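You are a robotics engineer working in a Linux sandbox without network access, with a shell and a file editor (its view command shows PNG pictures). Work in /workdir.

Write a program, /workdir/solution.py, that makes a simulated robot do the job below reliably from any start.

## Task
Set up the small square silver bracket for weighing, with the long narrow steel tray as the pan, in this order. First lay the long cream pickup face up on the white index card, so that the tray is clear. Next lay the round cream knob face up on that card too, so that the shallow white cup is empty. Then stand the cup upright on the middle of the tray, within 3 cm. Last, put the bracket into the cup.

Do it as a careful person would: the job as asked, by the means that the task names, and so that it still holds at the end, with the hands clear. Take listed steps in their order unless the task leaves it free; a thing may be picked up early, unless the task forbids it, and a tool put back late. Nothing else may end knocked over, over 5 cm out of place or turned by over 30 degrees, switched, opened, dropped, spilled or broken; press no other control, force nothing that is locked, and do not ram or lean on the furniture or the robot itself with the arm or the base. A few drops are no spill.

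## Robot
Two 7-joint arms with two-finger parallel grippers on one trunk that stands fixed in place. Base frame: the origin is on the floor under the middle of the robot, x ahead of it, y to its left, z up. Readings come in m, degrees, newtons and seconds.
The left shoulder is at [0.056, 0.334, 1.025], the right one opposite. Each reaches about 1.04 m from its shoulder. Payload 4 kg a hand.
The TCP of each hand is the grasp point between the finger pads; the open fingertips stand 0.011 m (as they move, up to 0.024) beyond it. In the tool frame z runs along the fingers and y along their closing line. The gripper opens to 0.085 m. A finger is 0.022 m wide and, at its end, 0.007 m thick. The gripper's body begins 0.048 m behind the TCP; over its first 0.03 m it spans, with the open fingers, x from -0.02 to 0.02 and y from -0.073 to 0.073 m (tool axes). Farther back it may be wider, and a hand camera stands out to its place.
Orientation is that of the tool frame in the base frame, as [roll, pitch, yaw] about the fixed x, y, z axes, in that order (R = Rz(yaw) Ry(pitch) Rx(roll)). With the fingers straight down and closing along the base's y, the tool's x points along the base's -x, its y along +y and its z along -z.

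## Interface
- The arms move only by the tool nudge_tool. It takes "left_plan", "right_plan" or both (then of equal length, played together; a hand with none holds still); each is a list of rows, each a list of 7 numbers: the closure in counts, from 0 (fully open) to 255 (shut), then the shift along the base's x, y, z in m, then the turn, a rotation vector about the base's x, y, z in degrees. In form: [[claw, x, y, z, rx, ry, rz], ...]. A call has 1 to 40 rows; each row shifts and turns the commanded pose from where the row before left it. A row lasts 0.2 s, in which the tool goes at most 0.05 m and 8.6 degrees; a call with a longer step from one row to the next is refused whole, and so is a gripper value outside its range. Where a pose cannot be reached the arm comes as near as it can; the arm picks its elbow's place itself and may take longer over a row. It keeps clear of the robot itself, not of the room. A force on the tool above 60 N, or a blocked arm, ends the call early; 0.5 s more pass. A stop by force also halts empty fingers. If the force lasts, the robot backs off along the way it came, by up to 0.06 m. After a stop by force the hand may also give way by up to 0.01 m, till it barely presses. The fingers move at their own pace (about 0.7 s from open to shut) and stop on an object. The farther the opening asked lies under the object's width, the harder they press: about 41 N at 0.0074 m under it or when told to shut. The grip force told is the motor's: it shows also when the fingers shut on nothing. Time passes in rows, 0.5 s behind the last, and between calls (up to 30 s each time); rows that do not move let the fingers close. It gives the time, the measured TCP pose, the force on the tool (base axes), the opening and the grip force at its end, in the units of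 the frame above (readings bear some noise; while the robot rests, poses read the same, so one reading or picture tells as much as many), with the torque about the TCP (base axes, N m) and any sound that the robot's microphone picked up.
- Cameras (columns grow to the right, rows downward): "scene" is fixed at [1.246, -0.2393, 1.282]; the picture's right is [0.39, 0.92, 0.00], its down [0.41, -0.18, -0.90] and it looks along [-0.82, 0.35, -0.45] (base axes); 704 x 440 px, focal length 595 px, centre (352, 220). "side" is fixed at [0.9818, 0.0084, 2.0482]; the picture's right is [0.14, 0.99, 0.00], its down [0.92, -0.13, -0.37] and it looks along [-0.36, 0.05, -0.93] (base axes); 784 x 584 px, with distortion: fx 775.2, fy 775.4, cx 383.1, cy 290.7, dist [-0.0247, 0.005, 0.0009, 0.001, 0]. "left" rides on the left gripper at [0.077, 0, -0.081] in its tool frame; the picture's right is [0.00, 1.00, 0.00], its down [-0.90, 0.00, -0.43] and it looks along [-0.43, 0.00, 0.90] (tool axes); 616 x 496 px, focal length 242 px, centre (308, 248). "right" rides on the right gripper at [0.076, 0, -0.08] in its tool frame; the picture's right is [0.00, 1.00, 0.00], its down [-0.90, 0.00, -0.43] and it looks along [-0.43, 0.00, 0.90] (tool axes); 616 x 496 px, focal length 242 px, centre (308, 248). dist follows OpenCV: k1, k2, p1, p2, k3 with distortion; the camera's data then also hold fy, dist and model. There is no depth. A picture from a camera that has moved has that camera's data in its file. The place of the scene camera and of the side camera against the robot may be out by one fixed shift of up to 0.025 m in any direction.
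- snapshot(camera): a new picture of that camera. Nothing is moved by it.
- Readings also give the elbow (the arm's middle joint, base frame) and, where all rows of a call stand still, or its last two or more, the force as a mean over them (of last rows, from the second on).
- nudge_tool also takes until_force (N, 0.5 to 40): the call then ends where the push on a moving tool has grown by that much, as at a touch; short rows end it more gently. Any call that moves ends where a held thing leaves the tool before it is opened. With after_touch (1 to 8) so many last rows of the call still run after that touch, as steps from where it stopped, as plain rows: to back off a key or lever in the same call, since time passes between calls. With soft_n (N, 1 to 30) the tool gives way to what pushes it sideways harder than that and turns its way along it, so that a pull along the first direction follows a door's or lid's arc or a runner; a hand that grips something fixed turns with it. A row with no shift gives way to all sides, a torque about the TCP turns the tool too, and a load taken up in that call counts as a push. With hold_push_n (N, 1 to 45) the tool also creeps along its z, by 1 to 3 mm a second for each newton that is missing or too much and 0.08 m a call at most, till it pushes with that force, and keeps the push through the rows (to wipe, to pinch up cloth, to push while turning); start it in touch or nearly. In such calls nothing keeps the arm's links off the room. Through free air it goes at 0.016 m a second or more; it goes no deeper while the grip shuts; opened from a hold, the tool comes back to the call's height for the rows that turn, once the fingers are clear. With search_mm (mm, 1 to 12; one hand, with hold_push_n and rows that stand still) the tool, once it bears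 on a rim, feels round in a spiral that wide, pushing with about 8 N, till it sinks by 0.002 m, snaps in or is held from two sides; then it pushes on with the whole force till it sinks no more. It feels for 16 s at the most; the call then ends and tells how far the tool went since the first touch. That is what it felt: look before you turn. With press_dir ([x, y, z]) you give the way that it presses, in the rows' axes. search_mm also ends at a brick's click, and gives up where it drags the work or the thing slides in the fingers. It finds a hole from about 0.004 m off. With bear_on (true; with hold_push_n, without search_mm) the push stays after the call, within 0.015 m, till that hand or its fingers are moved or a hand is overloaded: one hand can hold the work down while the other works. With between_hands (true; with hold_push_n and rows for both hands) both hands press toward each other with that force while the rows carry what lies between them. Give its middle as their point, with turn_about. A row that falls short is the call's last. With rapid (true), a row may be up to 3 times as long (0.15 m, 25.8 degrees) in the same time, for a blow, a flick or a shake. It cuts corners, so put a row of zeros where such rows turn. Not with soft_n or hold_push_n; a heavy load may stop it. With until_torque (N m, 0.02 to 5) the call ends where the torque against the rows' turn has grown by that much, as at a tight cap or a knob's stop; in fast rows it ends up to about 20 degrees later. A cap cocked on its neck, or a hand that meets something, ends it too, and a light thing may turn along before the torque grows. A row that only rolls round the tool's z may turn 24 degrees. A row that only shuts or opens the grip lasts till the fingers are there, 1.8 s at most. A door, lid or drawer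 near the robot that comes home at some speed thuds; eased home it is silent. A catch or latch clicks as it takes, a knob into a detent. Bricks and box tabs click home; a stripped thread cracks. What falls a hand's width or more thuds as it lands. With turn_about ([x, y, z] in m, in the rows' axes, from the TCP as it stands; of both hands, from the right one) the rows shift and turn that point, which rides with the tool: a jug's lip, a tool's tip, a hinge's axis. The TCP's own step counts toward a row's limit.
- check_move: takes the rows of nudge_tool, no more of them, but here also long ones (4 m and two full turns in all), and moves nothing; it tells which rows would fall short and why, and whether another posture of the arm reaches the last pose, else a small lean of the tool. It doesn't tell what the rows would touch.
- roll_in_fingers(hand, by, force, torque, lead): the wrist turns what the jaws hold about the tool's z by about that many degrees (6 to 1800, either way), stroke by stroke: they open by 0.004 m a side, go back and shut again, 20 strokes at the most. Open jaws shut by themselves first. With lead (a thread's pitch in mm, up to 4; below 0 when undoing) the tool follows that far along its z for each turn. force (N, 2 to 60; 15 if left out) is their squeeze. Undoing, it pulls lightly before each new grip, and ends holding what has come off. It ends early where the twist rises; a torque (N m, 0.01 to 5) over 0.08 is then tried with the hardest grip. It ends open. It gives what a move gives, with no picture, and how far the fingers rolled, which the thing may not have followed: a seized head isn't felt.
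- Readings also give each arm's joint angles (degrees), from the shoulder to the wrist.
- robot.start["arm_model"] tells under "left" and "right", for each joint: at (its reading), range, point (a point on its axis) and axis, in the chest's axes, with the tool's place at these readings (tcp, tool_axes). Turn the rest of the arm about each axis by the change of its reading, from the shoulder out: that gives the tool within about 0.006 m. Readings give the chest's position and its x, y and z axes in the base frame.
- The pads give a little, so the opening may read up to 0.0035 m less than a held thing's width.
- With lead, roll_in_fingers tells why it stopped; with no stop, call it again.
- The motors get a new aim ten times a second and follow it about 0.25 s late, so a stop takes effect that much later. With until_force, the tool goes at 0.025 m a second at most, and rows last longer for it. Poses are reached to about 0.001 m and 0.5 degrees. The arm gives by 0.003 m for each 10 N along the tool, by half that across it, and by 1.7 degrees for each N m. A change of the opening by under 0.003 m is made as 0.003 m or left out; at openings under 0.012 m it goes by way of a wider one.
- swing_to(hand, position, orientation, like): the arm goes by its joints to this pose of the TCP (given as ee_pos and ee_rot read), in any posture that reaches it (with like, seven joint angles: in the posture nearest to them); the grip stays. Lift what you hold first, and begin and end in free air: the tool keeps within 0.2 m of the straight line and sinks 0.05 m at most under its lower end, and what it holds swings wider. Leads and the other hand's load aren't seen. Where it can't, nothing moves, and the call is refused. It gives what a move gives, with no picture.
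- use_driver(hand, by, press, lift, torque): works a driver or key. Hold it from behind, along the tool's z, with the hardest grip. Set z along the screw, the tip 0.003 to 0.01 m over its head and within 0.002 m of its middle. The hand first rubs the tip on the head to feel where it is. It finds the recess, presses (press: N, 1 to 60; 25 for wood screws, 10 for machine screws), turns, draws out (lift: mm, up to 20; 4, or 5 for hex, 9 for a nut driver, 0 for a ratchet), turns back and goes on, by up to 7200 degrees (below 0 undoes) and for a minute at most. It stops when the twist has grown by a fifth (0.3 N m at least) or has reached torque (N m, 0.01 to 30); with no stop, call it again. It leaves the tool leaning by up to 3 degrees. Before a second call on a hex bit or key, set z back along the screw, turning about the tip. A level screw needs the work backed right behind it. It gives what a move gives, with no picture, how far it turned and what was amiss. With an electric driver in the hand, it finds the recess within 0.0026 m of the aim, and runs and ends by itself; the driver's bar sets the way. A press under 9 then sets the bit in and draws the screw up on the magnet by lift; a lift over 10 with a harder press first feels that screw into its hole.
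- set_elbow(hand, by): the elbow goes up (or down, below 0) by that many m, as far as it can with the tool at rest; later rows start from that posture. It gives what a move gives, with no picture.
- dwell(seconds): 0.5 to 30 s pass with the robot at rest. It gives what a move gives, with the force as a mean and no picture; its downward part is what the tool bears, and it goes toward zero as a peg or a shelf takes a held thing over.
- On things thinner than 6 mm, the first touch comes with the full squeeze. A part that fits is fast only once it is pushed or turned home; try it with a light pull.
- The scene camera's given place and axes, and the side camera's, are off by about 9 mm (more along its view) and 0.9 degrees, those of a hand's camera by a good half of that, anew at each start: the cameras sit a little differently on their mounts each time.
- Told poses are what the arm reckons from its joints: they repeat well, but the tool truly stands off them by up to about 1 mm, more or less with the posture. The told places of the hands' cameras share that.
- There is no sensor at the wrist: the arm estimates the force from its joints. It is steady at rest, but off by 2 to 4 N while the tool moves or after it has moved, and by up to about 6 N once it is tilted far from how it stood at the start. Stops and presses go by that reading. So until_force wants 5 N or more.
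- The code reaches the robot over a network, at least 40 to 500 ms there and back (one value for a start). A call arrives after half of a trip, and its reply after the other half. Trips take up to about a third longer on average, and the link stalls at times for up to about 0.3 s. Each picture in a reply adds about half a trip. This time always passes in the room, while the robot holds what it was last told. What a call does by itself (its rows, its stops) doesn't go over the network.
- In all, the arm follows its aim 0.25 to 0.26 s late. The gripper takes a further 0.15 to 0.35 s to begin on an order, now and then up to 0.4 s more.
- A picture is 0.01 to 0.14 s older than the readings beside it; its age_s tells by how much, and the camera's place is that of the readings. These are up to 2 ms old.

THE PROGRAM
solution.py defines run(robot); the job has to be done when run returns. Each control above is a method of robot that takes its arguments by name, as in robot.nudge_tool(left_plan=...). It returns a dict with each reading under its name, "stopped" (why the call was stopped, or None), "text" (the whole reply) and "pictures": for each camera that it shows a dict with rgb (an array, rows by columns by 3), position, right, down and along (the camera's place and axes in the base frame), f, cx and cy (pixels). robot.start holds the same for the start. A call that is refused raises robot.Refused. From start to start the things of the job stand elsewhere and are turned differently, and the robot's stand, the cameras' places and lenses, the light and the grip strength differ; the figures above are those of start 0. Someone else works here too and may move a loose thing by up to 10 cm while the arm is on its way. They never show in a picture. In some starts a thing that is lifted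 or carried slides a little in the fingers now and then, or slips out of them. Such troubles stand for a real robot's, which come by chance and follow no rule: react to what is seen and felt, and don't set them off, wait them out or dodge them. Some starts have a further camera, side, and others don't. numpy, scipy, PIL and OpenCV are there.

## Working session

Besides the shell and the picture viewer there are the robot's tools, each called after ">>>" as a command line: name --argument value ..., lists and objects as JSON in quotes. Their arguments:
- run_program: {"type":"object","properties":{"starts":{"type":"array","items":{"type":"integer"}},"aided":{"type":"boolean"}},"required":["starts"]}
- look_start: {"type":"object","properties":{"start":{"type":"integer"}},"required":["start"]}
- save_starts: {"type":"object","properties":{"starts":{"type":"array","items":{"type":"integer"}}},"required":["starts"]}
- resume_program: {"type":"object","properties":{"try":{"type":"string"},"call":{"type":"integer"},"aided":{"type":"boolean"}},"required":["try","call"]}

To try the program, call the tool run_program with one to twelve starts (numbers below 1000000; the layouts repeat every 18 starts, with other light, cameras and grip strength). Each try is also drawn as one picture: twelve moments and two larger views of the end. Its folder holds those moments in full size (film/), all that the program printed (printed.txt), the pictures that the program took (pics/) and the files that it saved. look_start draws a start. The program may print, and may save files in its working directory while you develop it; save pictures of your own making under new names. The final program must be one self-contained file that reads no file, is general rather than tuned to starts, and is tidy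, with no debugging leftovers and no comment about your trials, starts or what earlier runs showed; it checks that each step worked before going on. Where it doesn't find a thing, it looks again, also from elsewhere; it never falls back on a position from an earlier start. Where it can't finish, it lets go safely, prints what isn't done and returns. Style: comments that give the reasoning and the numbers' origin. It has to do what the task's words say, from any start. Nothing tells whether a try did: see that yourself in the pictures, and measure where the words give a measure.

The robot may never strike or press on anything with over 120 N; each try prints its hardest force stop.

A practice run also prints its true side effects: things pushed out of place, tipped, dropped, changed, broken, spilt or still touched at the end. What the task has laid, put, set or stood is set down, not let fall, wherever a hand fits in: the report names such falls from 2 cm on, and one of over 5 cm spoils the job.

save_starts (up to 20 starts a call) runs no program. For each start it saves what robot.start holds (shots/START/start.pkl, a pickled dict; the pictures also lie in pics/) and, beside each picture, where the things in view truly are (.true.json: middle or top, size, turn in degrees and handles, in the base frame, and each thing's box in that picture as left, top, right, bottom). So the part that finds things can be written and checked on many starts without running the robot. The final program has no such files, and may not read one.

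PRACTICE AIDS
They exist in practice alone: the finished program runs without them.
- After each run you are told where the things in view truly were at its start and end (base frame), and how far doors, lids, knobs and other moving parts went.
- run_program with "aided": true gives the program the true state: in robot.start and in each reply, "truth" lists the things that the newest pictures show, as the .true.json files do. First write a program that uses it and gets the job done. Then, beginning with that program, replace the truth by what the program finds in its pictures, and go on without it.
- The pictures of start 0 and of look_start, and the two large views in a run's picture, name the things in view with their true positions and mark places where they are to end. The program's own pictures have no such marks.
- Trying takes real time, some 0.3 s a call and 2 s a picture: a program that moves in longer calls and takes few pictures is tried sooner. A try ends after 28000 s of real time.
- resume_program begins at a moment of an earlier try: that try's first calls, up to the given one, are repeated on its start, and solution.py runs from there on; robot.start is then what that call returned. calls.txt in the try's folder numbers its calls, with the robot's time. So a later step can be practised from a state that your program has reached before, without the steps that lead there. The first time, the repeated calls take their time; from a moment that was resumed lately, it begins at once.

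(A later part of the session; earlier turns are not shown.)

View /tmp/m_scene0.jpg

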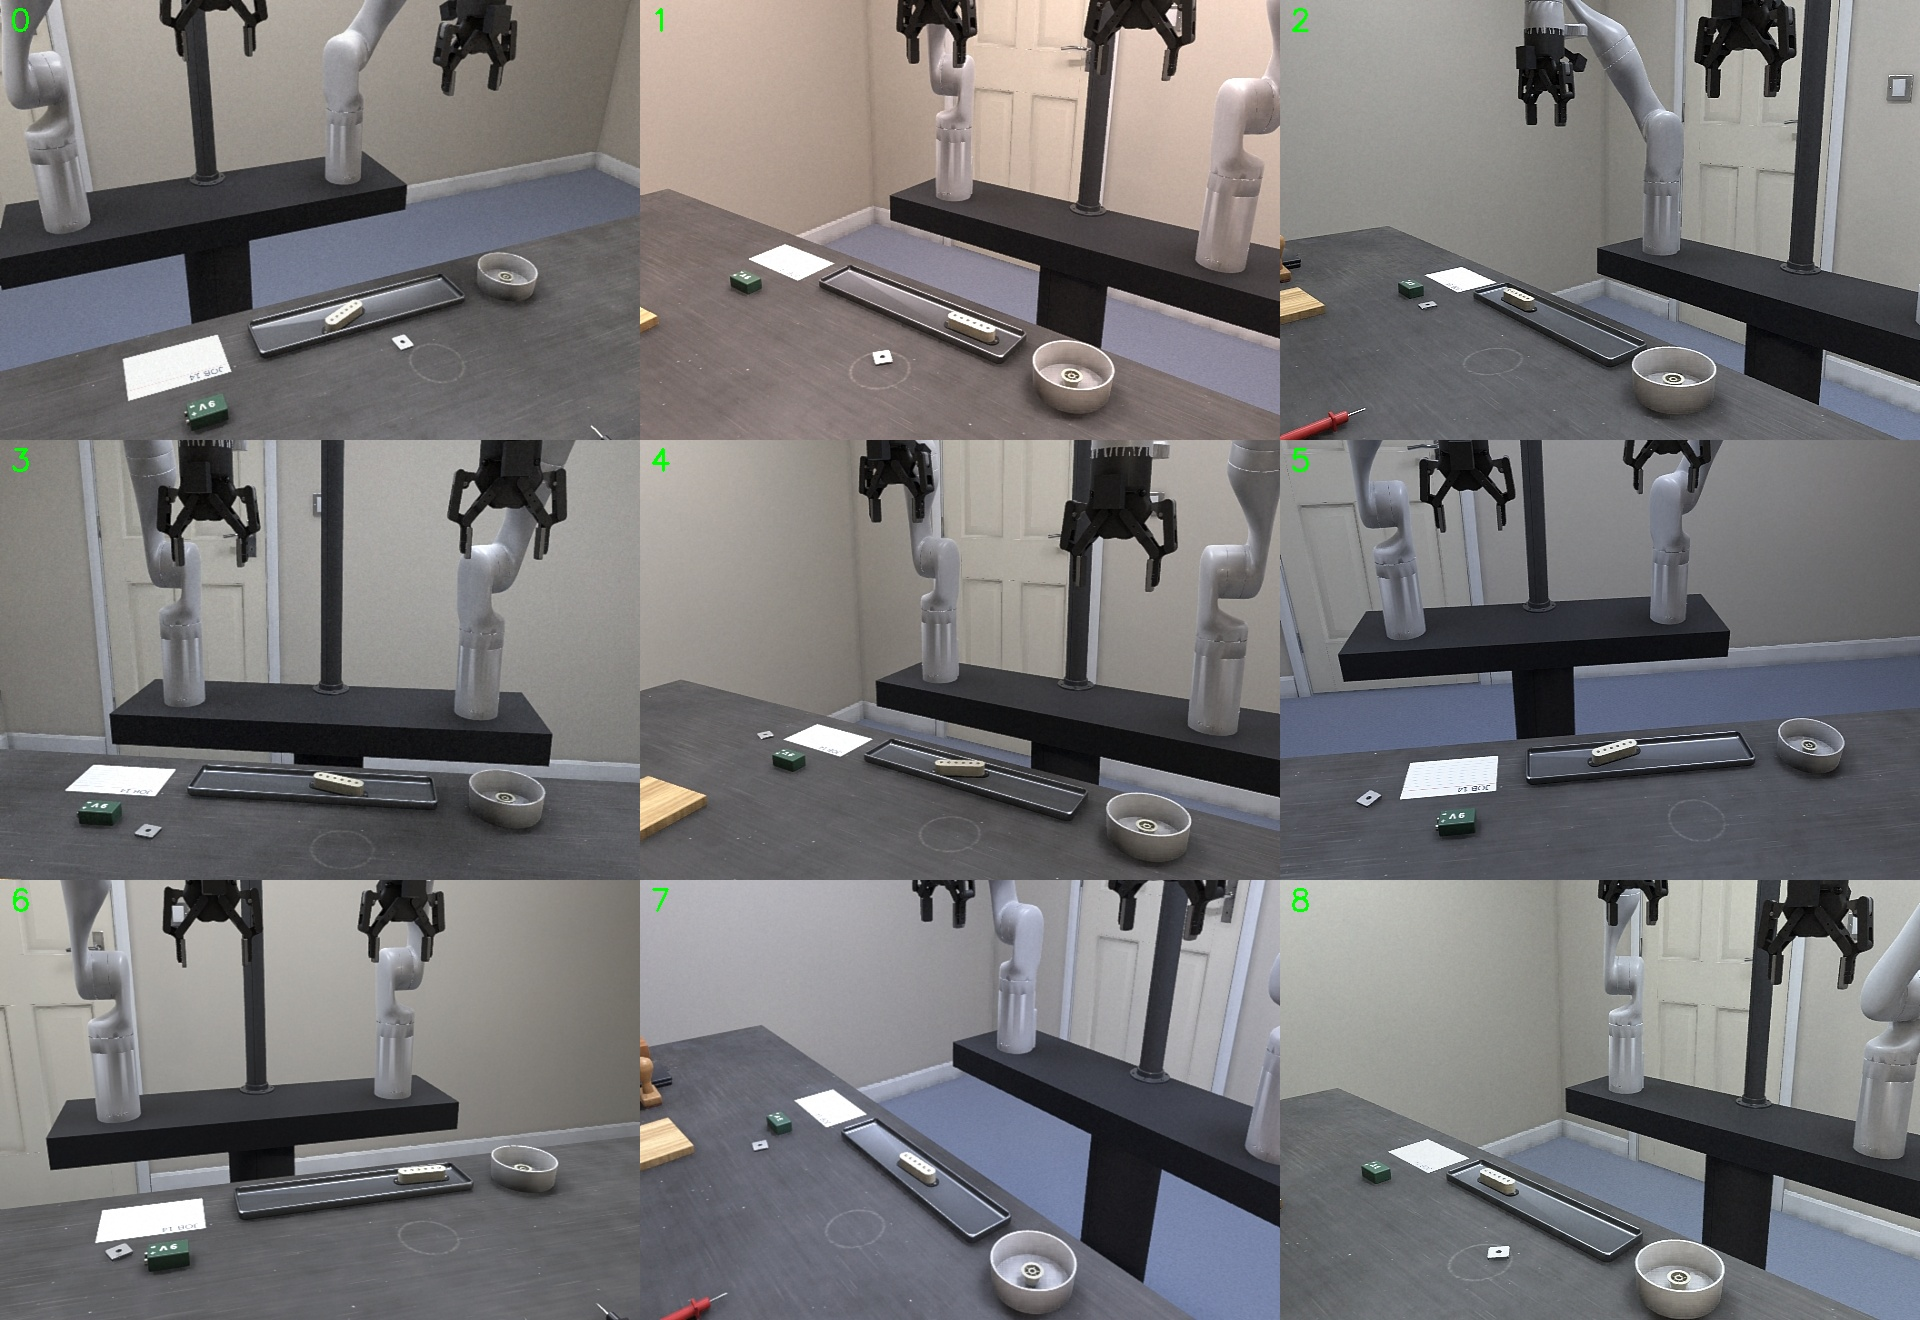

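View /tmp/m_scene1.jpg

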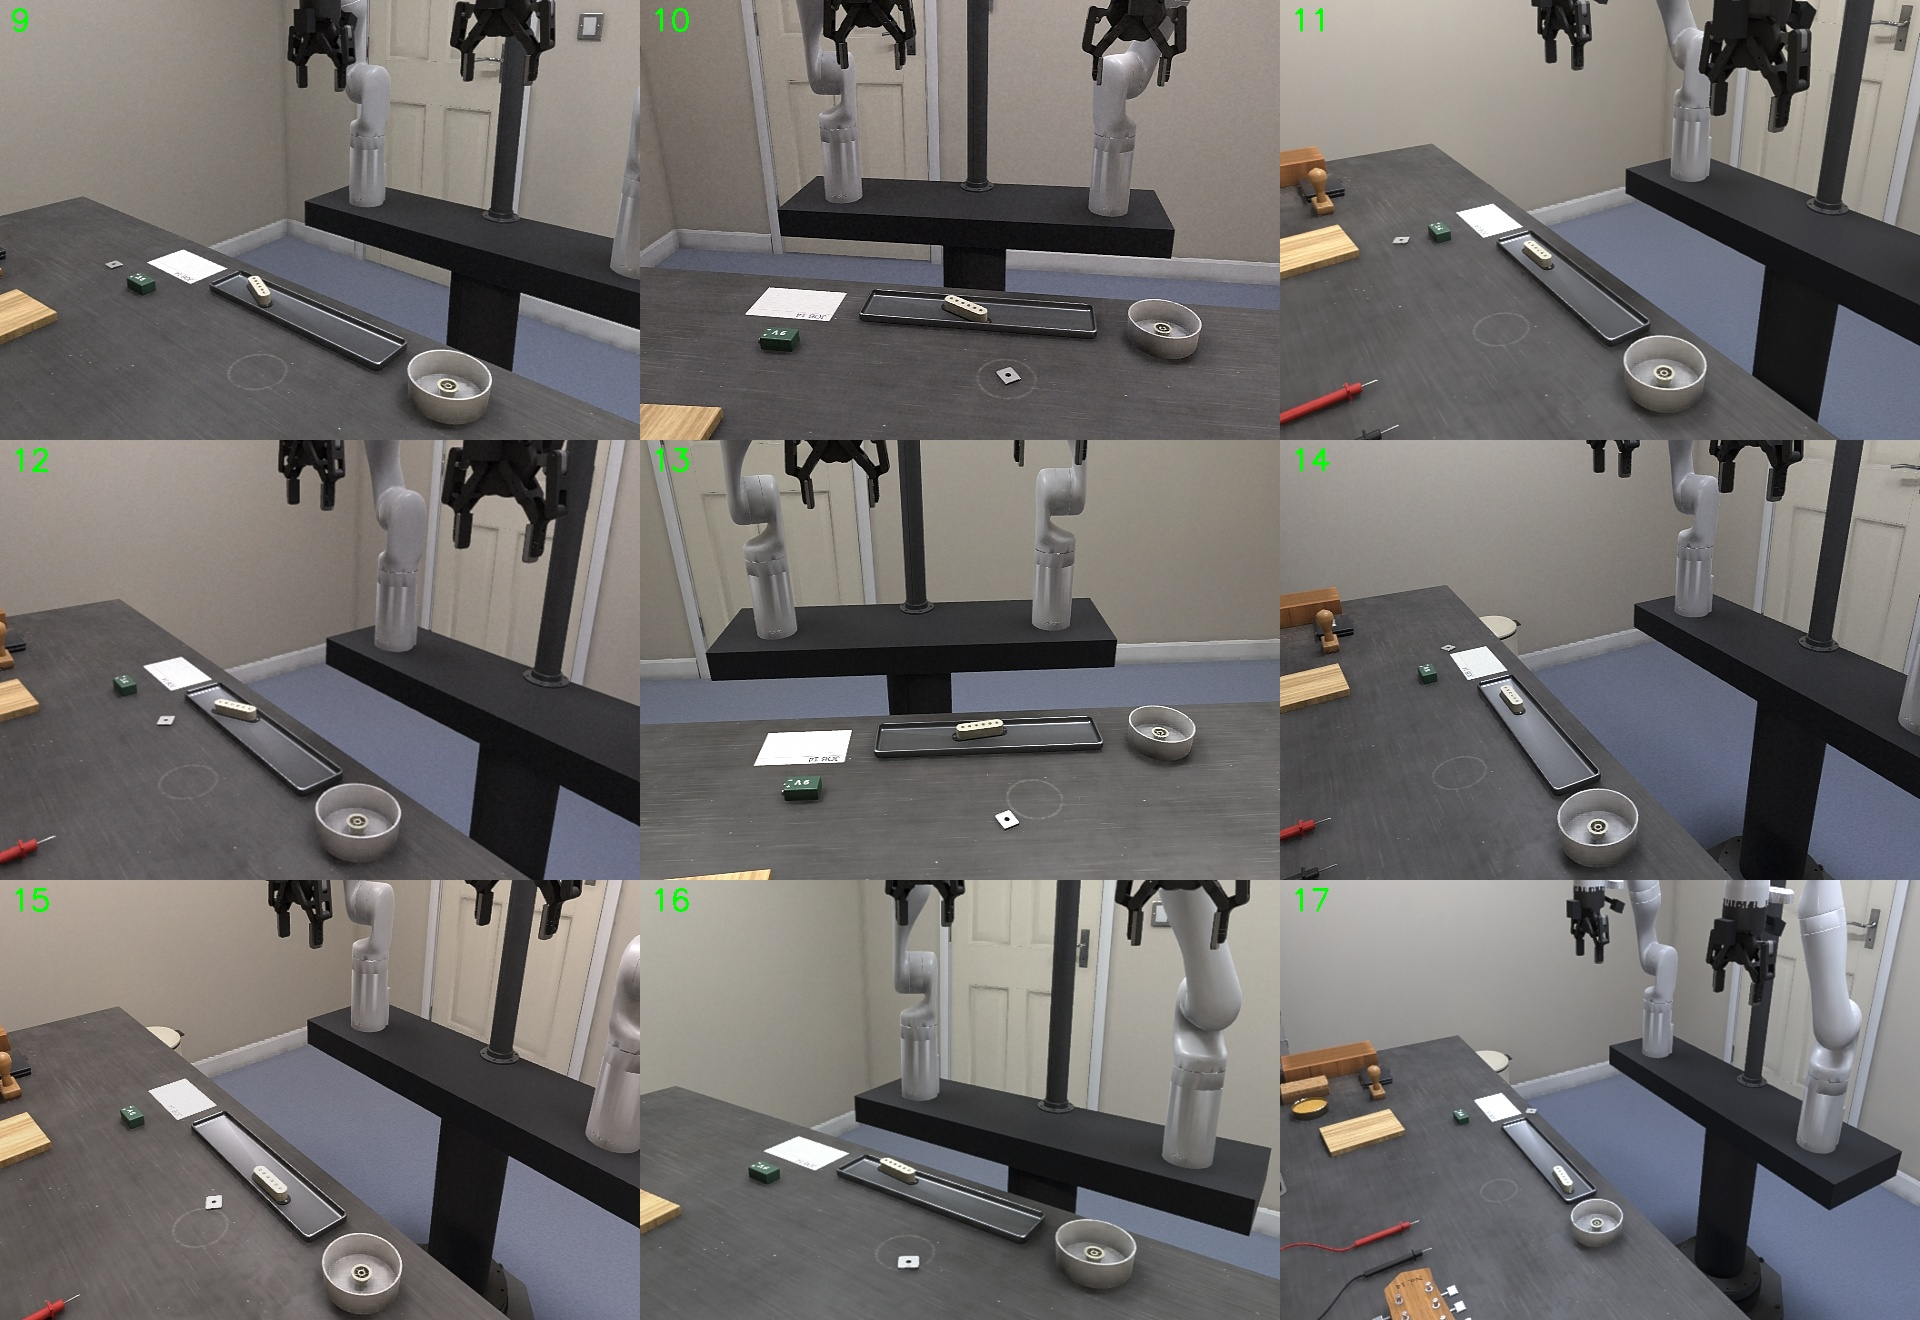

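View /tmp/m_side0.jpg

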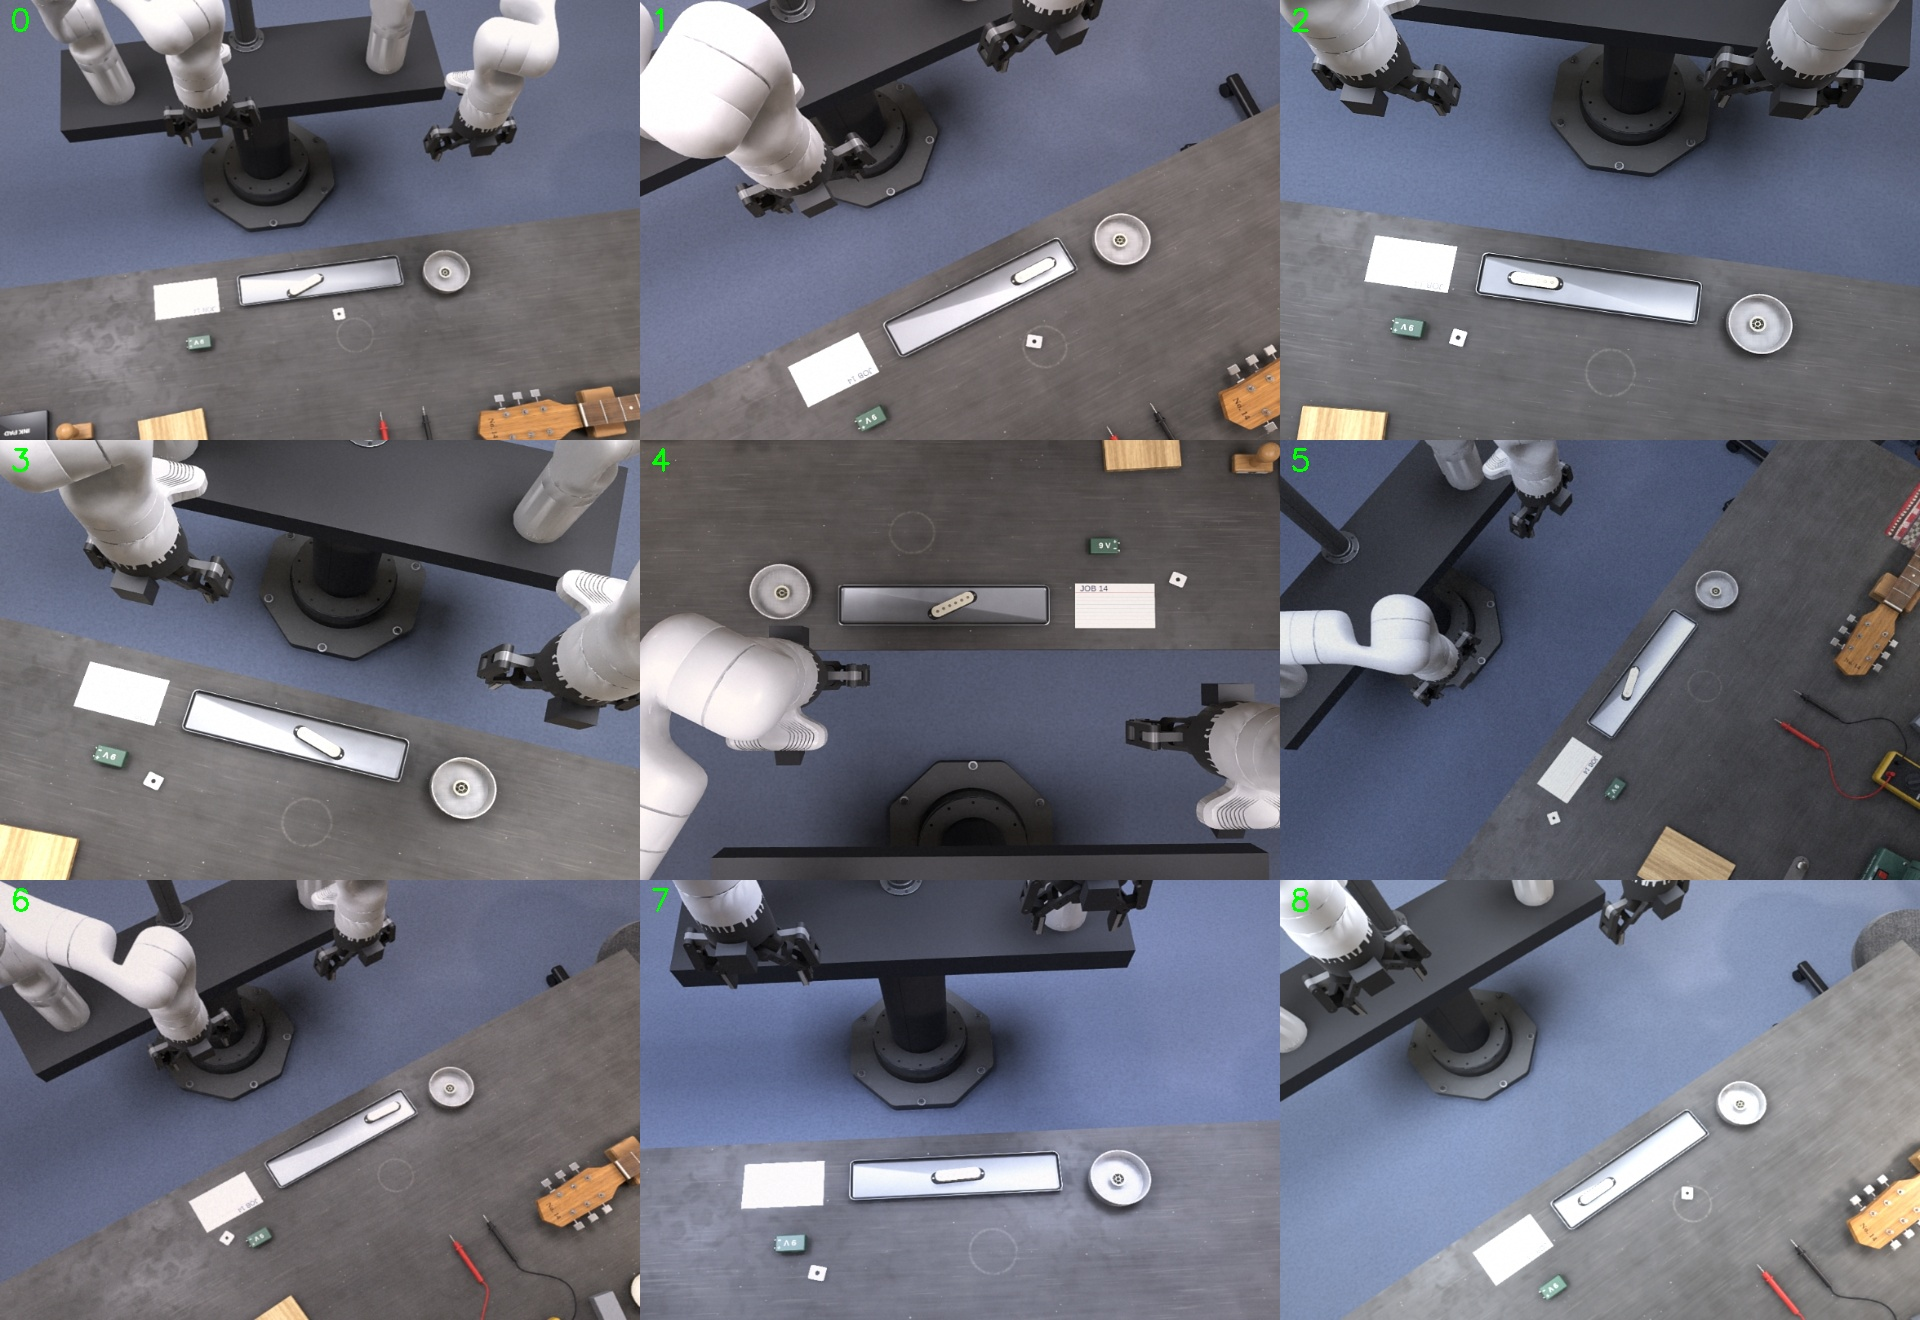

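View /tmp/m_side1.jpg

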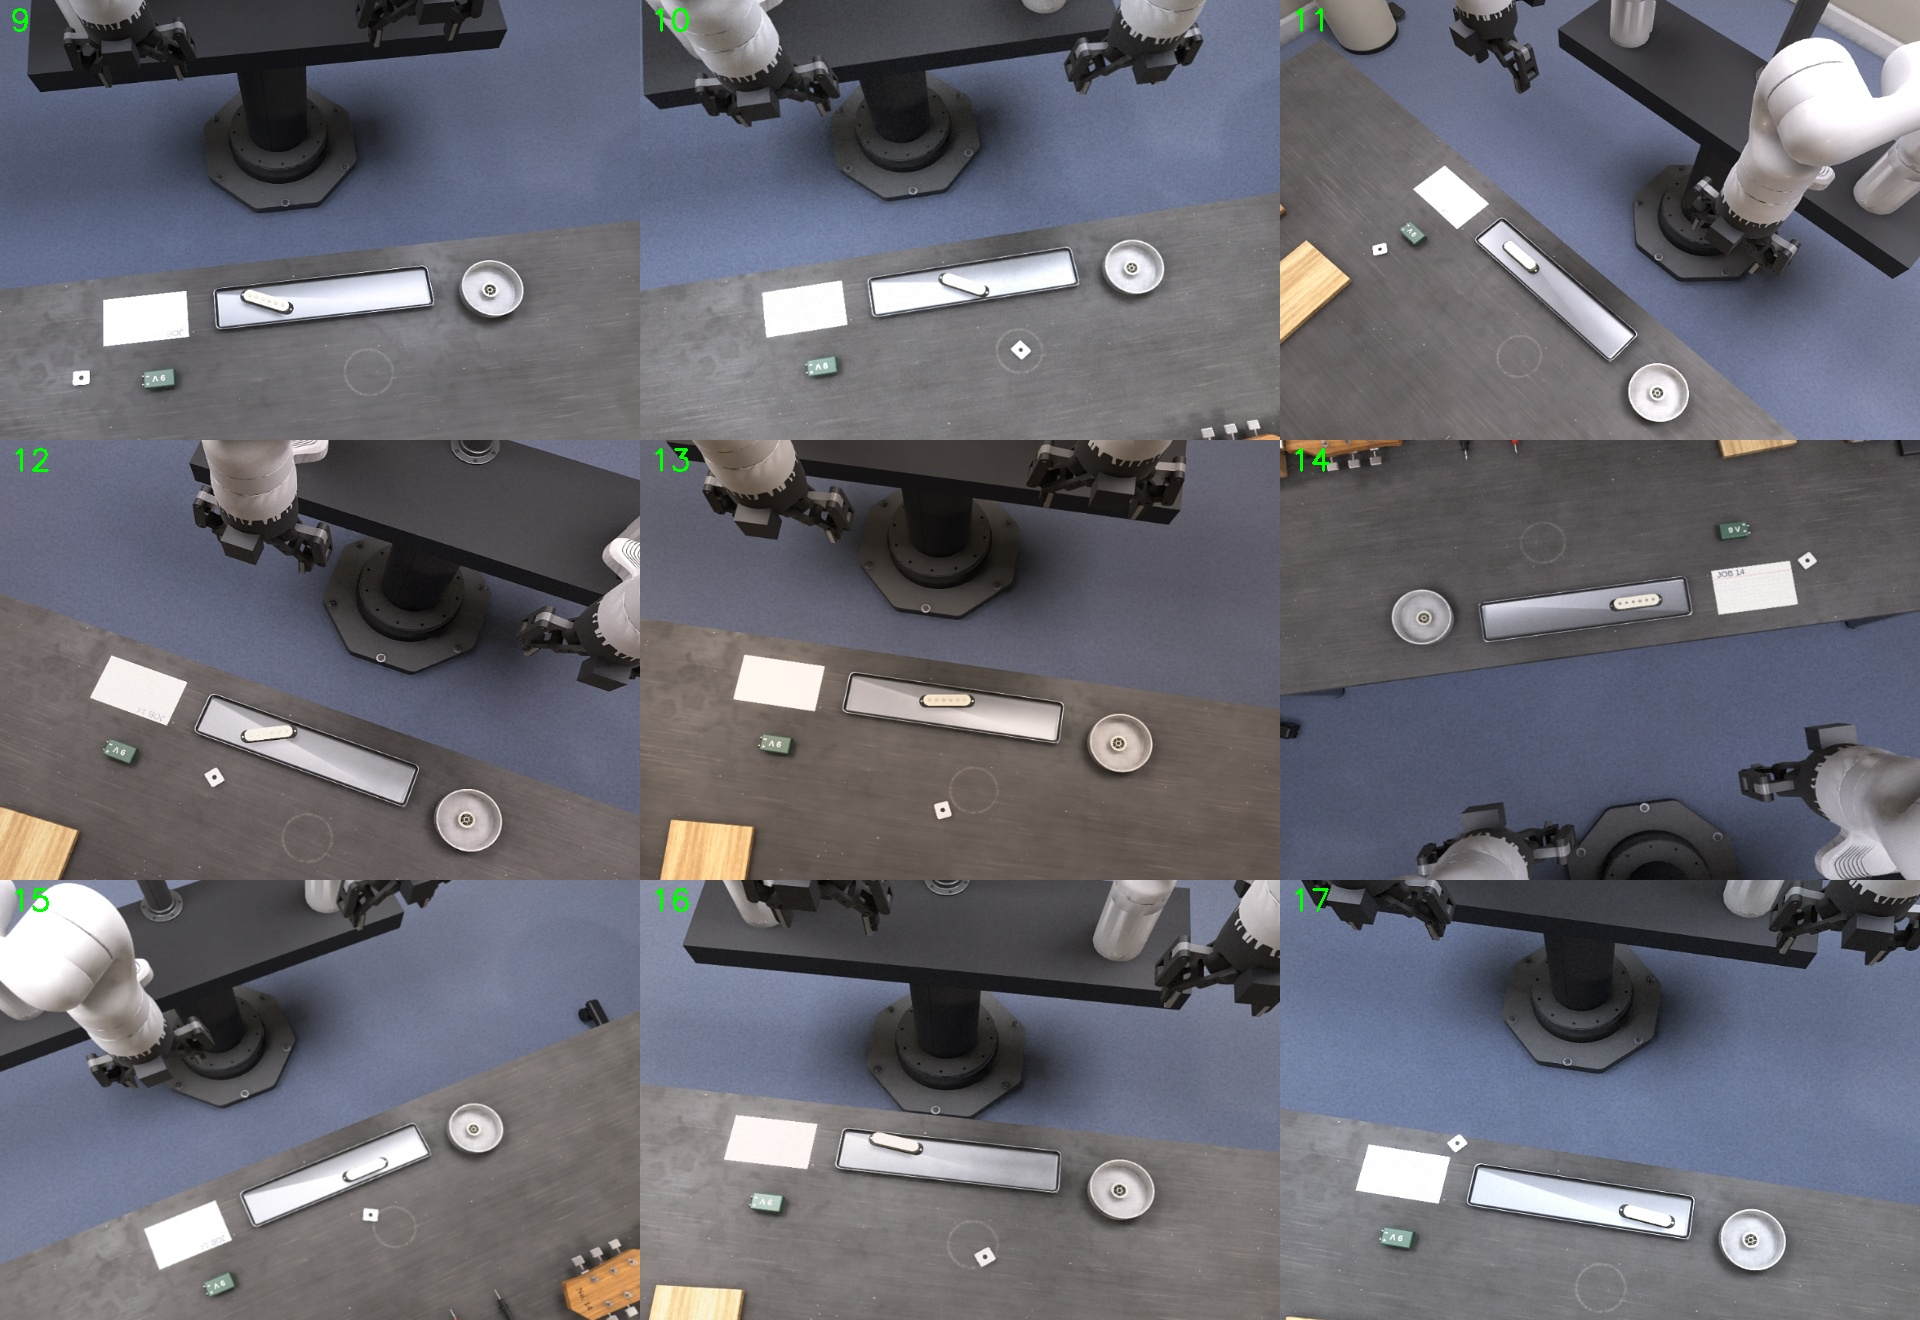

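>>> save_starts --starts '[18,19,20,21,22,23,100,101,102,103,104,105,5000,5001,5002,5003,777777,777778,777779,777780]'

```text
shots/18: start.pkl, pics/000_scene.true.json, pics/000_right.true.json, pics/000_left.true.json, pics/000_side.true.json
shots/19: start.pkl, pics/000_scene.true.json, pics/000_right.true.json, pics/000_left.true.json, pics/000_side.true.json
shots/20: start.pkl, pics/000_scene.true.json, pics/000_right.true.json, pics/000_left.true.json, pics/000_side.true.json
shots/21: start.pkl, pics/000_scene.true.json, pics/000_right.true.json, pics/000_left.true.json, pics/000_side.true.json
shots/22: start.pkl, pics/000_scene.true.json, pics/000_right.true.json, pics/000_left.true.json, pics/000_side.true.json
shots/23: start.pkl, pics/000_scene.true.json, pics/000_right.true.json, pics/000_left.true.json, pics/000_side.true.json
shots/100: start.pkl, pics/000_scene.true.json, pics/000_right.true.json, pics/000_left.true.json, pics/000_side.true.json
shots/101: start.pkl, pics/000_scene.true.json, pics/000_right.true.json, pics/000_left.true.json, pics/000_side.true.json
shots/102: start.pkl, pics/000_scene.true.json, pics/000_right.true.json, pics/000_left.true.json, pics/000_side.true.json
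shots/103: start.pkl, pics/000_scene.true.json, pics/000_right.true.json, pics/000_left.true.json, pics/000_side.true.json
shots/104: start.pkl, pics/000_scene.true.json, pics/000_right.true.json, pics/000_left.true.json, pics/000_side.true.json
shots/105: start.pkl, pics/000_scene.true.json, pics/000_right.true.json, pics/000_left.true.json, pics/000_side.true.json
shots/5000: start.pkl, pics/000_scene.true.json, pics/000_right.true.json, pics/000_left.true.json, pics/000_side.true.json
shots/5001: start.pkl, pics/000_scene.true.json, pics/000_right.true.json, pics/000_left.true.json, pics/000_side.true.json
shots/5002: start.pkl, pics/000_scene.true.json, pics/000_right.true.json, pics/000_left.true.json, pics/000_side.true.json
shots/5003: start.pkl, pics/000_scene.true.json, pics/000_right.true.json, pics/000_left.true.json, pics/000_side.true.json
shots/777777: start.pkl, pics/000_scene.true.json, pics/000_right.true.json, pics/000_left.true.json, pics/000_side.true.json
shots/777778: start.pkl, pics/000_scene.true.json, pics/000_right.true.json, pics/000_left.true.json, pics/000_side.true.json
shots/777779: start.pkl, pics/000_scene.true.json, pics/000_right.true.json, pics/000_left.true.json, pics/000_side.true.json
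shots/777780: start.pkl, pics/000_scene.true.json, pics/000_right.true.json, pics/000_left.true.json, pics/000_side.true.json
```

```bash
cd /workdir; python3 - <<'E'
import json,glob,pickle,sys,os
import numpy as np
for s in sorted(int(os.path.basename(p)) for p in glob.glob('shots/*')):
    if s<18: continue
    d=pickle.load(open(f'shots/{s}/start.pkl','rb'))
    th={}
    for f in glob.glob(f'shots/{s}/pics/*.true.json'):
        for t in json.load(open(f))['things']:
            if 'centre' in t: th[t['name']]=t
    print(s,s%18,list(d['pictures'])[3:],d['pictures']['left']['f'],d['pictures']['left']['rgb'].shape,[ (th[n]['centre'],th[n]['yaw']) for n in ('jack bracket','cream spare pickup') if n in th], d['left_joint angles'][6], d['right_joint angles'][6])
E
python3 -c "
import pickle,cv2,numpy as np
ims=[]
for s in [1,3,4,16,102,5001]:
    d=pickle.load(open(f'/workdir/shots/{s}/start.pkl','rb'))
    ims.append(d['pictures']['left' if s%2 else 'right']['rgb'][:,:,::-1])
cv2.imwrite('/tmp/a.jpg',np.vstack([np.hstack(ims[:3]),np.hstack(ims[3:])]))
"
```

```text
18 0 ['side'] 242.5 (496, 616, 3) [([0.732, 0.106, 0.802], -177.0), ([0.662, 0.049, 0.811], -67.0)] 141.9 138.4
19 1 ['side'] 242.5 (496, 616, 3) [([0.764, 0.069, 0.802], -128.0), ([0.656, 0.128, 0.811], 91.0)] 161.5 145.3
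20 2 ['side'] 242.5 (496, 616, 3) [([0.76, -0.197, 0.802], -7.0), ([0.655, -0.1, 0.811], -90.0)] 145.4 145.1
21 3 ['side'] 242.5 (496, 616, 3) [([0.676, -0.15, 0.802], 79.0), ([0.558, 0.066, 0.811], -108.0)] 158.3 143.2
22 4 ['side'] 242.5 (496, 616, 3) [([0.65, -0.29, 0.802], -114.0), ([0.605, 0.067, 0.811], 117.0)] 151.0 145.0
23 5 ['side'] 242.5 (496, 616, 3) [([0.739, -0.244, 0.802], -35.0), ([0.697, 0.094, 0.811], -73.0)] 143.7 141.3
100 10 ['side'] 242.5 (496, 616, 3) [([0.779, 0.132, 0.802], 34.0), ([0.658, 0.064, 0.811], 61.0)] -148.2 139.7
101 11 ['side'] 242.5 (496, 616, 3) [([0.815, -0.241, 0.802], -30.0), ([0.655, -0.05, 0.811], -90.0)] 153.9 138.0
102 12 ['side'] 242.5 (496, 616, 3) [([0.693, -0.178, 0.802], 53.0), ([0.602, -0.129, 0.811], 118.0)] 139.7 143.4
103 13 ['side'] 242.5 (496, 616, 3) [([0.768, 0.14, 0.802], 25.0), ([0.596, 0.119, 0.811], -81.0)] -155.4 141.8
104 14 ['side'] 242.5 (496, 616, 3) [([0.739, -0.28, 0.802], -61.0), ([0.705, 0.0, 0.811], -90.0)] 144.7 143.9
105 15 ['side'] 242.5 (496, 616, 3) [([0.745, 0.102, 0.802], 60.0), ([0.668, 0.128, 0.811], -90.0)] 164.2 139.4
5000 14 ['side'] 242.5 (496, 616, 3) [([0.739, -0.28, 0.802], -61.0), ([0.705, 0.0, 0.811], -90.0)] 140.9 143.7
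5001 15 ['side'] 242.5 (496, 616, 3) [([0.745, 0.102, 0.802], 60.0), ([0.668, 0.128, 0.811], -90.0)] 145.2 141.6
5002 16 ['side'] 242.5 (496, 616, 3) [([0.697, 0.149, 0.802], -54.0), ([0.537, -0.002, 0.811], 82.0)] 129.4 139.7
5003 17 ['side'] 242.5 (496, 616, 3) [([0.643, -0.07, 0.802], -40.0), ([0.713, 0.229, 0.811], 84.0)] 134.0 137.8
777777 15 ['side'] 242.5 (496, 616, 3) [([0.745, 0.102, 0.802], 60.0), ([0.668, 0.128, 0.811], -90.0)] 144.4 139.5
777778 16 ['side'] 242.5 (496, 616, 3) [([0.697, 0.149, 0.802], -54.0), ([0.537, -0.002, 0.811], 83.0)] 158.1 132.6
777779 17 ['side'] 242.5 (496, 616, 3) [([0.643, -0.07, 0.802], -40.0), ([0.713, 0.229, 0.811], 84.0)] 165.6 143.7
777780 0 ['side'] 242.5 (496, 616, 3) [([0.732, 0.106, 0.802], -177.0), ([0.662, 0.049, 0.811], -67.0)] -161.8 136.2
```

View /tmp/a.jpg

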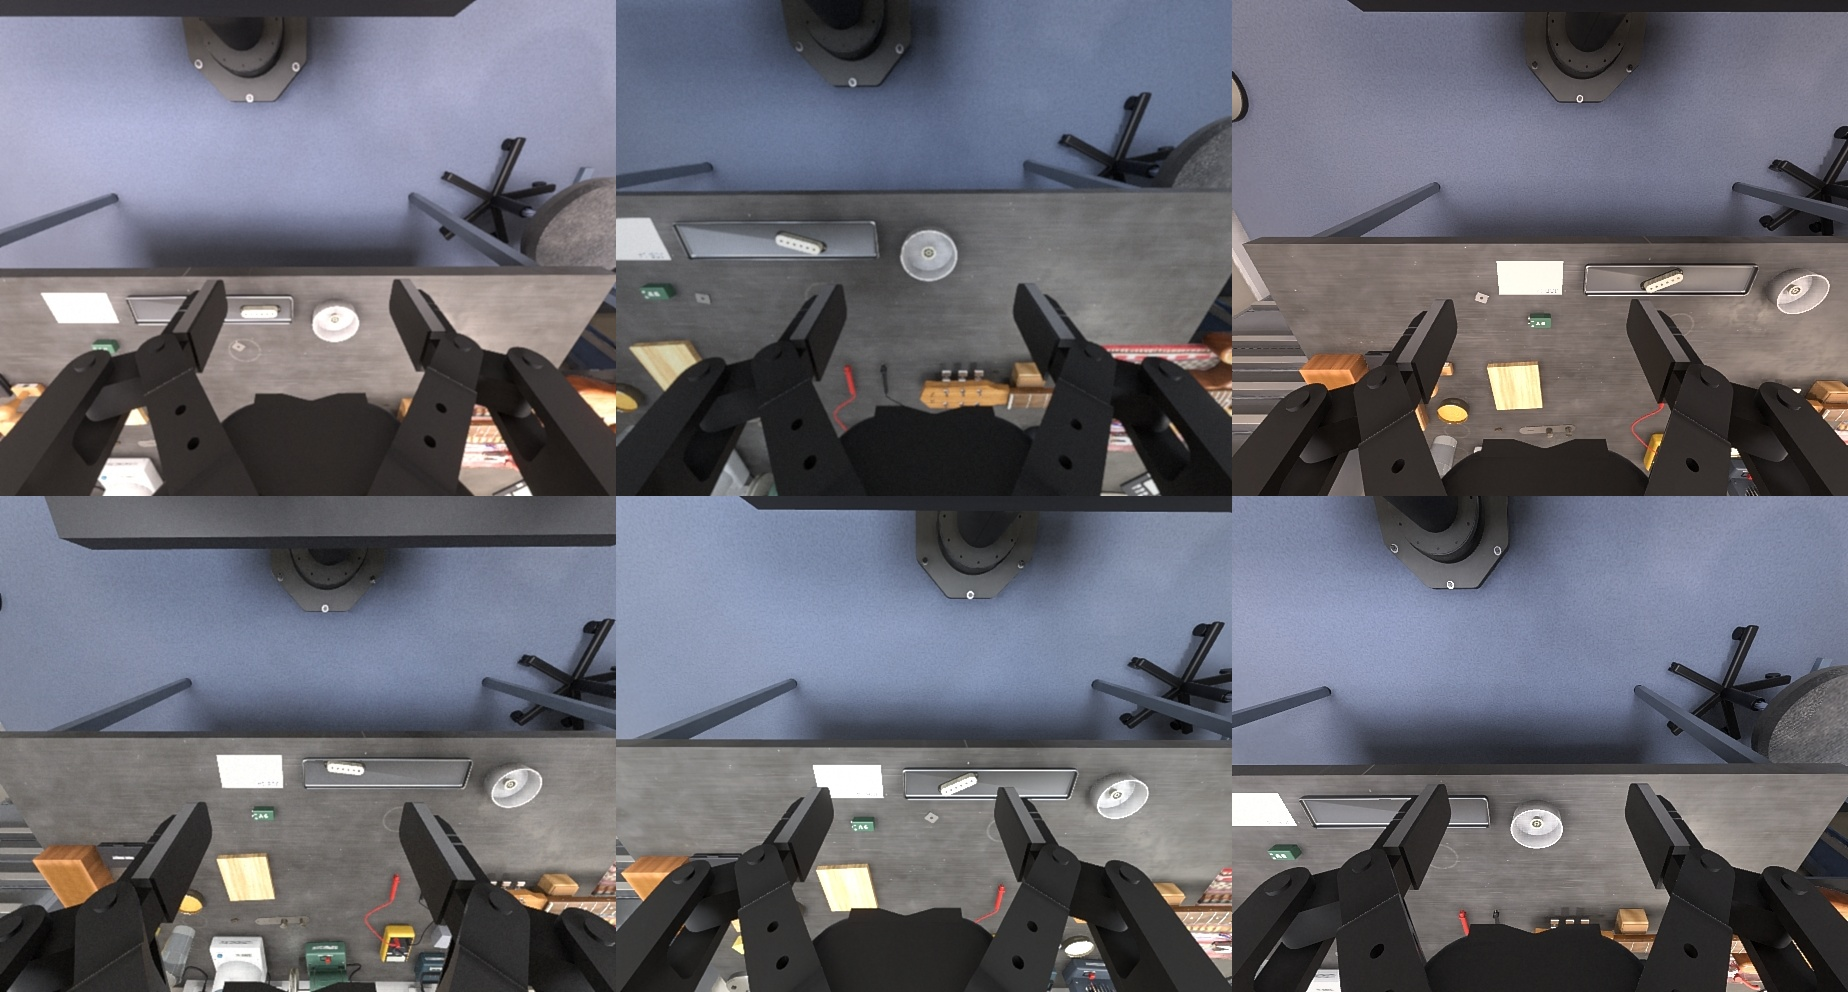

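```bash
cd /workdir; mkdir -p dev; mv tools_list.py dev/; cat > dev/kin.py <<'E'
import pickle,numpy as np,glob
from scipy.spatial.transform import Rotation as Rot
np.set_printoptions(precision=4,suppress=True,linewidth=200)
for s in range(0,24):
    d=pickle.load(open(f'shots/{s}/start.pkl','rb'))
    out=[]
    for h in ('left','right'):
        R=Rot.from_euler('xyz',d[h+'_ee_rot'],degrees=True).as_matrix(); p=d['pictures'][h]
        out+= [R.T@(p['position']-d[h+'_ee_pos']), R.T@p['along']]
    print(s,*out, [round(v) for v in d['left_joint angles']],[round(v) for v in d['right_joint angles']])
E
python3 dev/kin.py
```

```text
0 [ 0.0777  0.0004 -0.0806] [-0.4282 -0.0013  0.9038] [ 0.0763  0.0002 -0.0791] [-0.4279 -0.0012  0.9038] [-41, 35, -70, 79, 32, 88, 154] [23, 24, -18, 63, 8, 95, 140]
1 [ 0.078  -0.001  -0.0797] [-0.4304  0.001   0.9027] [ 0.0777 -0.0006 -0.0811] [-0.4301  0.0004  0.9028] [-40, 21, -79, 88, 20, 88, 140] [18, 22, -21, 71, 8, 89, 142]
2 [ 0.0772  0.0011 -0.08  ] [-0.43    0.0015  0.9028] [ 0.0771  0.0006 -0.0809] [-0.4296  0.0019  0.9031] [3, 18, -33, 78, 10, 87, 145] [-35, 34, -77, 84, 33, 88, 139]
3 [ 0.0782 -0.0005 -0.0801] [-0.4305  0.0007  0.9026] [ 0.0775 -0.0003 -0.0811] [-0.431   0.0014  0.9023] [-36, 27, -70, 81, 25, 89, 148] [-2, 21, -42, 82, 14, 83, 140]
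4 [ 0.076   0.001  -0.0805] [-0.4293 -0.0023  0.9033] [ 0.0765  0.0005 -0.0808] [-0.4304 -0.0012  0.9026] [-19, 24, -47, 83, 18, 81, 152] [-4, 15, -37, 78, 9, 90, 148]
5 [ 0.0763 -0.0008 -0.0804] [-0.4305 -0.0004  0.9026] [ 0.0765 -0.0005 -0.0812] [-0.4312 -0.0003  0.9023] [-42, 27, -89, 88, 27, 91, 133] [12, 21, -27, 79, 10, 82, 141]
6 [ 0.0762  0.0006 -0.0803] [-0.4288  0.0009  0.9035] [ 0.0767  0.0007 -0.0811] [-0.4296  0.0009  0.903 ] [-1, 13, -29, 87, 6, 81, 151] [0, 21, -40, 80, 13, 84, 140]
7 [ 0.0772 -0.001  -0.0801] [-0.4308 -0.001   0.9024] [ 0.0772 -0.0008 -0.0811] [-0.4312 -0.001   0.9022] [132, -39, 69, 92, 37, 101, 120] [-1, 19, -39, 81, 12, 85, 142]
8 [ 0.0773 -0.0011 -0.0802] [-0.4305  0.0001  0.9025] [ 0.0771 -0.0007 -0.0809] [-0.4296 -0.0008  0.903 ] [127, -38, 83, 91, 38, 94, 137] [37, 13, -4, 72, 1, 94, 139]
9 [ 0.0748  0.0008 -0.0776] [-0.43   -0.0001  0.9028] [ 0.0762  0.0005 -0.0811] [-0.4298 -0.0009  0.9029] [-2, 14, -33, 83, 8, 85, 149] [-13, 19, -50, 87, 14, 81, 142]
10 [ 0.0763 -0.0011 -0.0802] [-0.4307 -0.0022  0.9025] [ 0.0765 -0.0006 -0.0806] [-0.4302 -0.0014  0.9028] [-42, 30, -78, 84, 29, 89, 146] [7, 20, -32, 76, 11, 87, 142]
11 [ 0.0778  0.0007 -0.0803] [-0.4285  0.0012  0.9036] [ 0.0776  0.0005 -0.081 ] [-0.4287 -0.0001  0.9035] [-19, 30, -57, 80, 25, 83, 143] [-14, 26, -45, 79, 18, 82, 150]
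12 [ 0.0759 -0.0008 -0.0799] [-0.4305 -0.0017  0.9026] [ 0.0762 -0.0004 -0.081 ] [-0.43   -0.002   0.9029] [-7, 16, -39, 88, 10, 80, 147] [-18, 17, -53, 87, 14, 83, 144]
13 [ 0.0759  0.0005 -0.0805] [-0.43   -0.      0.9029] [ 0.0761  0.     -0.0812] [-0.4291 -0.0006  0.9032] [4, 4, -11, 86, 1, 90, 165] [21, 22, -18, 70, 7, 88, 142]
14 [ 0.0777  0.0005 -0.0803] [-0.4289 -0.0014  0.9034] [ 0.0773  0.0004 -0.0811] [-0.4286 -0.0014  0.9035] [-33, 25, -81, 82, 24, 93, 135] [13, 20, -25, 70, 8, 92, 144]
15 [ 0.0773  0.001  -0.0799] [-0.4296  0.0011  0.9031] [ 0.0771  0.0008 -0.0809] [-0.4298  0.001   0.903 ] [5, 1, -6, 91, 0, 88, 169] [18, 22, -21, 78, 8, 81, 141]
16 [ 0.0769  0.0009 -0.0806] [-0.4308 -0.0004  0.9025] [ 0.0768  0.0006 -0.0813] [-0.4308 -0.0003  0.9025] [62, 19, 91, 85, -19, 95, -153] [39, 12, -1, 74, 0, 94, 140]
17 [ 0.0781  0.0009 -0.0802] [-0.4318 -0.      0.902 ] [ 0.0774  0.0005 -0.081 ] [-0.4319  0.0008  0.9019] [63, 18, 93, 84, -18, 96, -152] [10, 20, -29, 71, 9, 92, 143]
18 [ 0.0763  0.0004 -0.0802] [-0.4311 -0.0006  0.9023] [ 0.0763  0.0005 -0.0812] [-0.4296  0.      0.903 ] [124, -20, 86, 91, 20, 90, 142] [42, 14, 0, 73, 0, 93, 138]
19 [ 0.0761 -0.0001 -0.0808] [-0.4309  0.0004  0.9024] [ 0.0763  0.0001 -0.0809] [-0.4312 -0.0002  0.9023] [-8, 19, -26, 84, 8, 79, 162] [-1, 17, -38, 74, 10, 93, 145]
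20 [ 0.0766 -0.0012 -0.0799] [-0.4301 -0.0006  0.9029] [ 0.0767 -0.0009 -0.0811] [-0.4299 -0.0007  0.9029] [9, 18, -27, 70, 8, 94, 145] [-31, 17, -67, 82, 15, 91, 145]
21 [ 0.0783  0.0003 -0.0802] [-0.4299  0.0006  0.9029] [ 0.0775  0.0002 -0.0808] [-0.4301 -0.0005  0.9028] [-15, 8, -37, 81, 5, 93, 158] [-4, 18, -41, 83, 12, 83, 143]
22 [ 0.0776 -0.0009 -0.0803] [-0.4302  0.0008  0.9027] [ 0.0767 -0.0006 -0.0802] [-0.4308  0.0005  0.9025] [-3, 13, -33, 83, 7, 86, 151] [-16, 16, -52, 82, 13, 88, 145]
23 [ 0.0778 -0.0009 -0.08  ] [-0.4308 -0.0009  0.9024] [ 0.0773 -0.0004 -0.0812] [-0.4305 -0.0012  0.9026] [-35, 30, -73, 83, 29, 88, 144] [19, 22, -21, 68, 8, 91, 141]
```

```bash
cd /workdir; cat > dev/exlib.py <<'E'
import numpy as np, pickle, math, time
from scipy.spatial.transform import Rotation as Rot
np.set_printoptions(precision=4,suppress=True,linewidth=200)
def tool_rot(head,lean=0.):
    return (Rot.from_euler('z',head,degrees=True)*Rot.from_euler('y',-lean,degrees=True)).as_matrix()@np.diag([1.,-1,-1])
class X:
    def __init__(s,robot):
        s.r=robot; s.last=robot.start; s.claw={'left':0,'right':0}; s.shots=[]; s.truth={}
        s.note(robot.start)
    def note(s,rep):
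        s.last=rep
        for t in rep.get('truth',[]) or []:
            if 'centre' in t: s.truth[t['name']]=t
        return rep
    def pose(s,h):
        return np.array(s.last[h+'_ee_pos']),Rot.from_euler('xyz',s.last[h+'_ee_rot'],degrees=True).as_matrix()
    def go(s,h,p,R=None,claw=None,step=0.04,**kw):
        p0,R0=s.pose(h); R=R0 if R is None else R
        if claw is not None: s.claw[h]=claw
        d=np.array(p)-p0; rv=Rot.from_matrix(R@R0.T).as_rotvec(degrees=True)
        n=max(1,math.ceil(np.linalg.norm(d)/step),math.ceil(np.linalg.norm(rv)/8))
        rows=[[s.claw[h],*(d/n).tolist(),*(rv/n).tolist()]]*n
        rep=s.note(s.r.nudge_tool(**{h+'_plan':rows},**kw))
        p1,R1=s.pose(h)
        print(h,'go',np.array(p),'err',(p1-p)*1000,np.round(Rot.from_matrix(R1@R.T).as_rotvec(degrees=True),2),'F',rep[h+'_wrist_force'],'open',rep[h+'_opening'],rep[h+'_finger_force'],'q',rep[h+'_joint angles'],rep['stopped'],list(rep['pictures']),rep['time_s'])
        return rep
    def snap(s,c,tag=''):
        rep=s.note(s.r.snapshot(camera=c))
        s.shots.append(dict(cam=c,tag=tag,pic=rep['pictures'][c],rep={k:v for k,v in rep.items() if k!='pictures'}))
        return rep
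    def save(s): pickle.dump(s.shots,open('shots.pkl','wb'))
E
cat dev/exlib.py > solution.py; cat >> solution.py <<'E'
def run(robot):
    x=X(robot)
    print(x.truth)
    for h,sg in (('left',1),('right',-1)):
        R=tool_rot(0,25)
        rep=x.note(robot.swing_to(hand=h,position=[0.62,sg*0.22,1.08],orientation=Rot.from_matrix(R).as_euler('xyz',degrees=True).tolist(),like=[0,20,0,90,0,50,0]))
        print(rep['text'])
        rep=x.snap(h,'survey'); print(rep['text'])
    T=x.truth
    h='left'
    print(robot.check_move(left_plan=[[0,0.5,0,0,0,0,0]]))
    x.go('right',[0.5,-0.4,1.08],tool_rot(0,0))
    for name in ('white parts cup','jack bracket','cream spare pickup'):
        c=np.array(T[name]['centre'])
        x.go(h,[c[0]-0.02,c[1],0.95],tool_rot(0,10)); x.snap(h,name)
        x.go(h,[c[0],c[1],0.87],tool_rot(0,0)); x.snap(h,name)
        x.go(h,[c[0],c[1],0.95],tool_rot(0,0))
    # side views
    x.go(h,[0.62,0.25,0.87],tool_rot(20,35)); rep=x.snap(h,'side'); x.snap('scene','hand')
    print(rep['text'])
    x.go(h,[0.7,0.2,0.9],tool_rot(0,0))
    for claw in (0,80,130,160,190,255):
        x.go(h,[0.73,0.2,0.835],tool_rot(0,0),claw=claw)
        x.go(h,[0.73,0.2,0.835],tool_rot(0,0),claw=claw)
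        rep=x.go(h,[0.73,0.2,0.80],tool_rot(0,0),step=0.001,until_force=6)
        rep=x.note(robot.dwell(seconds=0.5)); print('touch',claw,rep['left_opening'],rep['left_ee_pos'],rep['left_wrist_force'])
    print(rep['text'])
    x.go(h,[0.7,0.2,0.95],tool_rot(0,0),claw=0)
    x.save()
E
```

```text
(no output)
```

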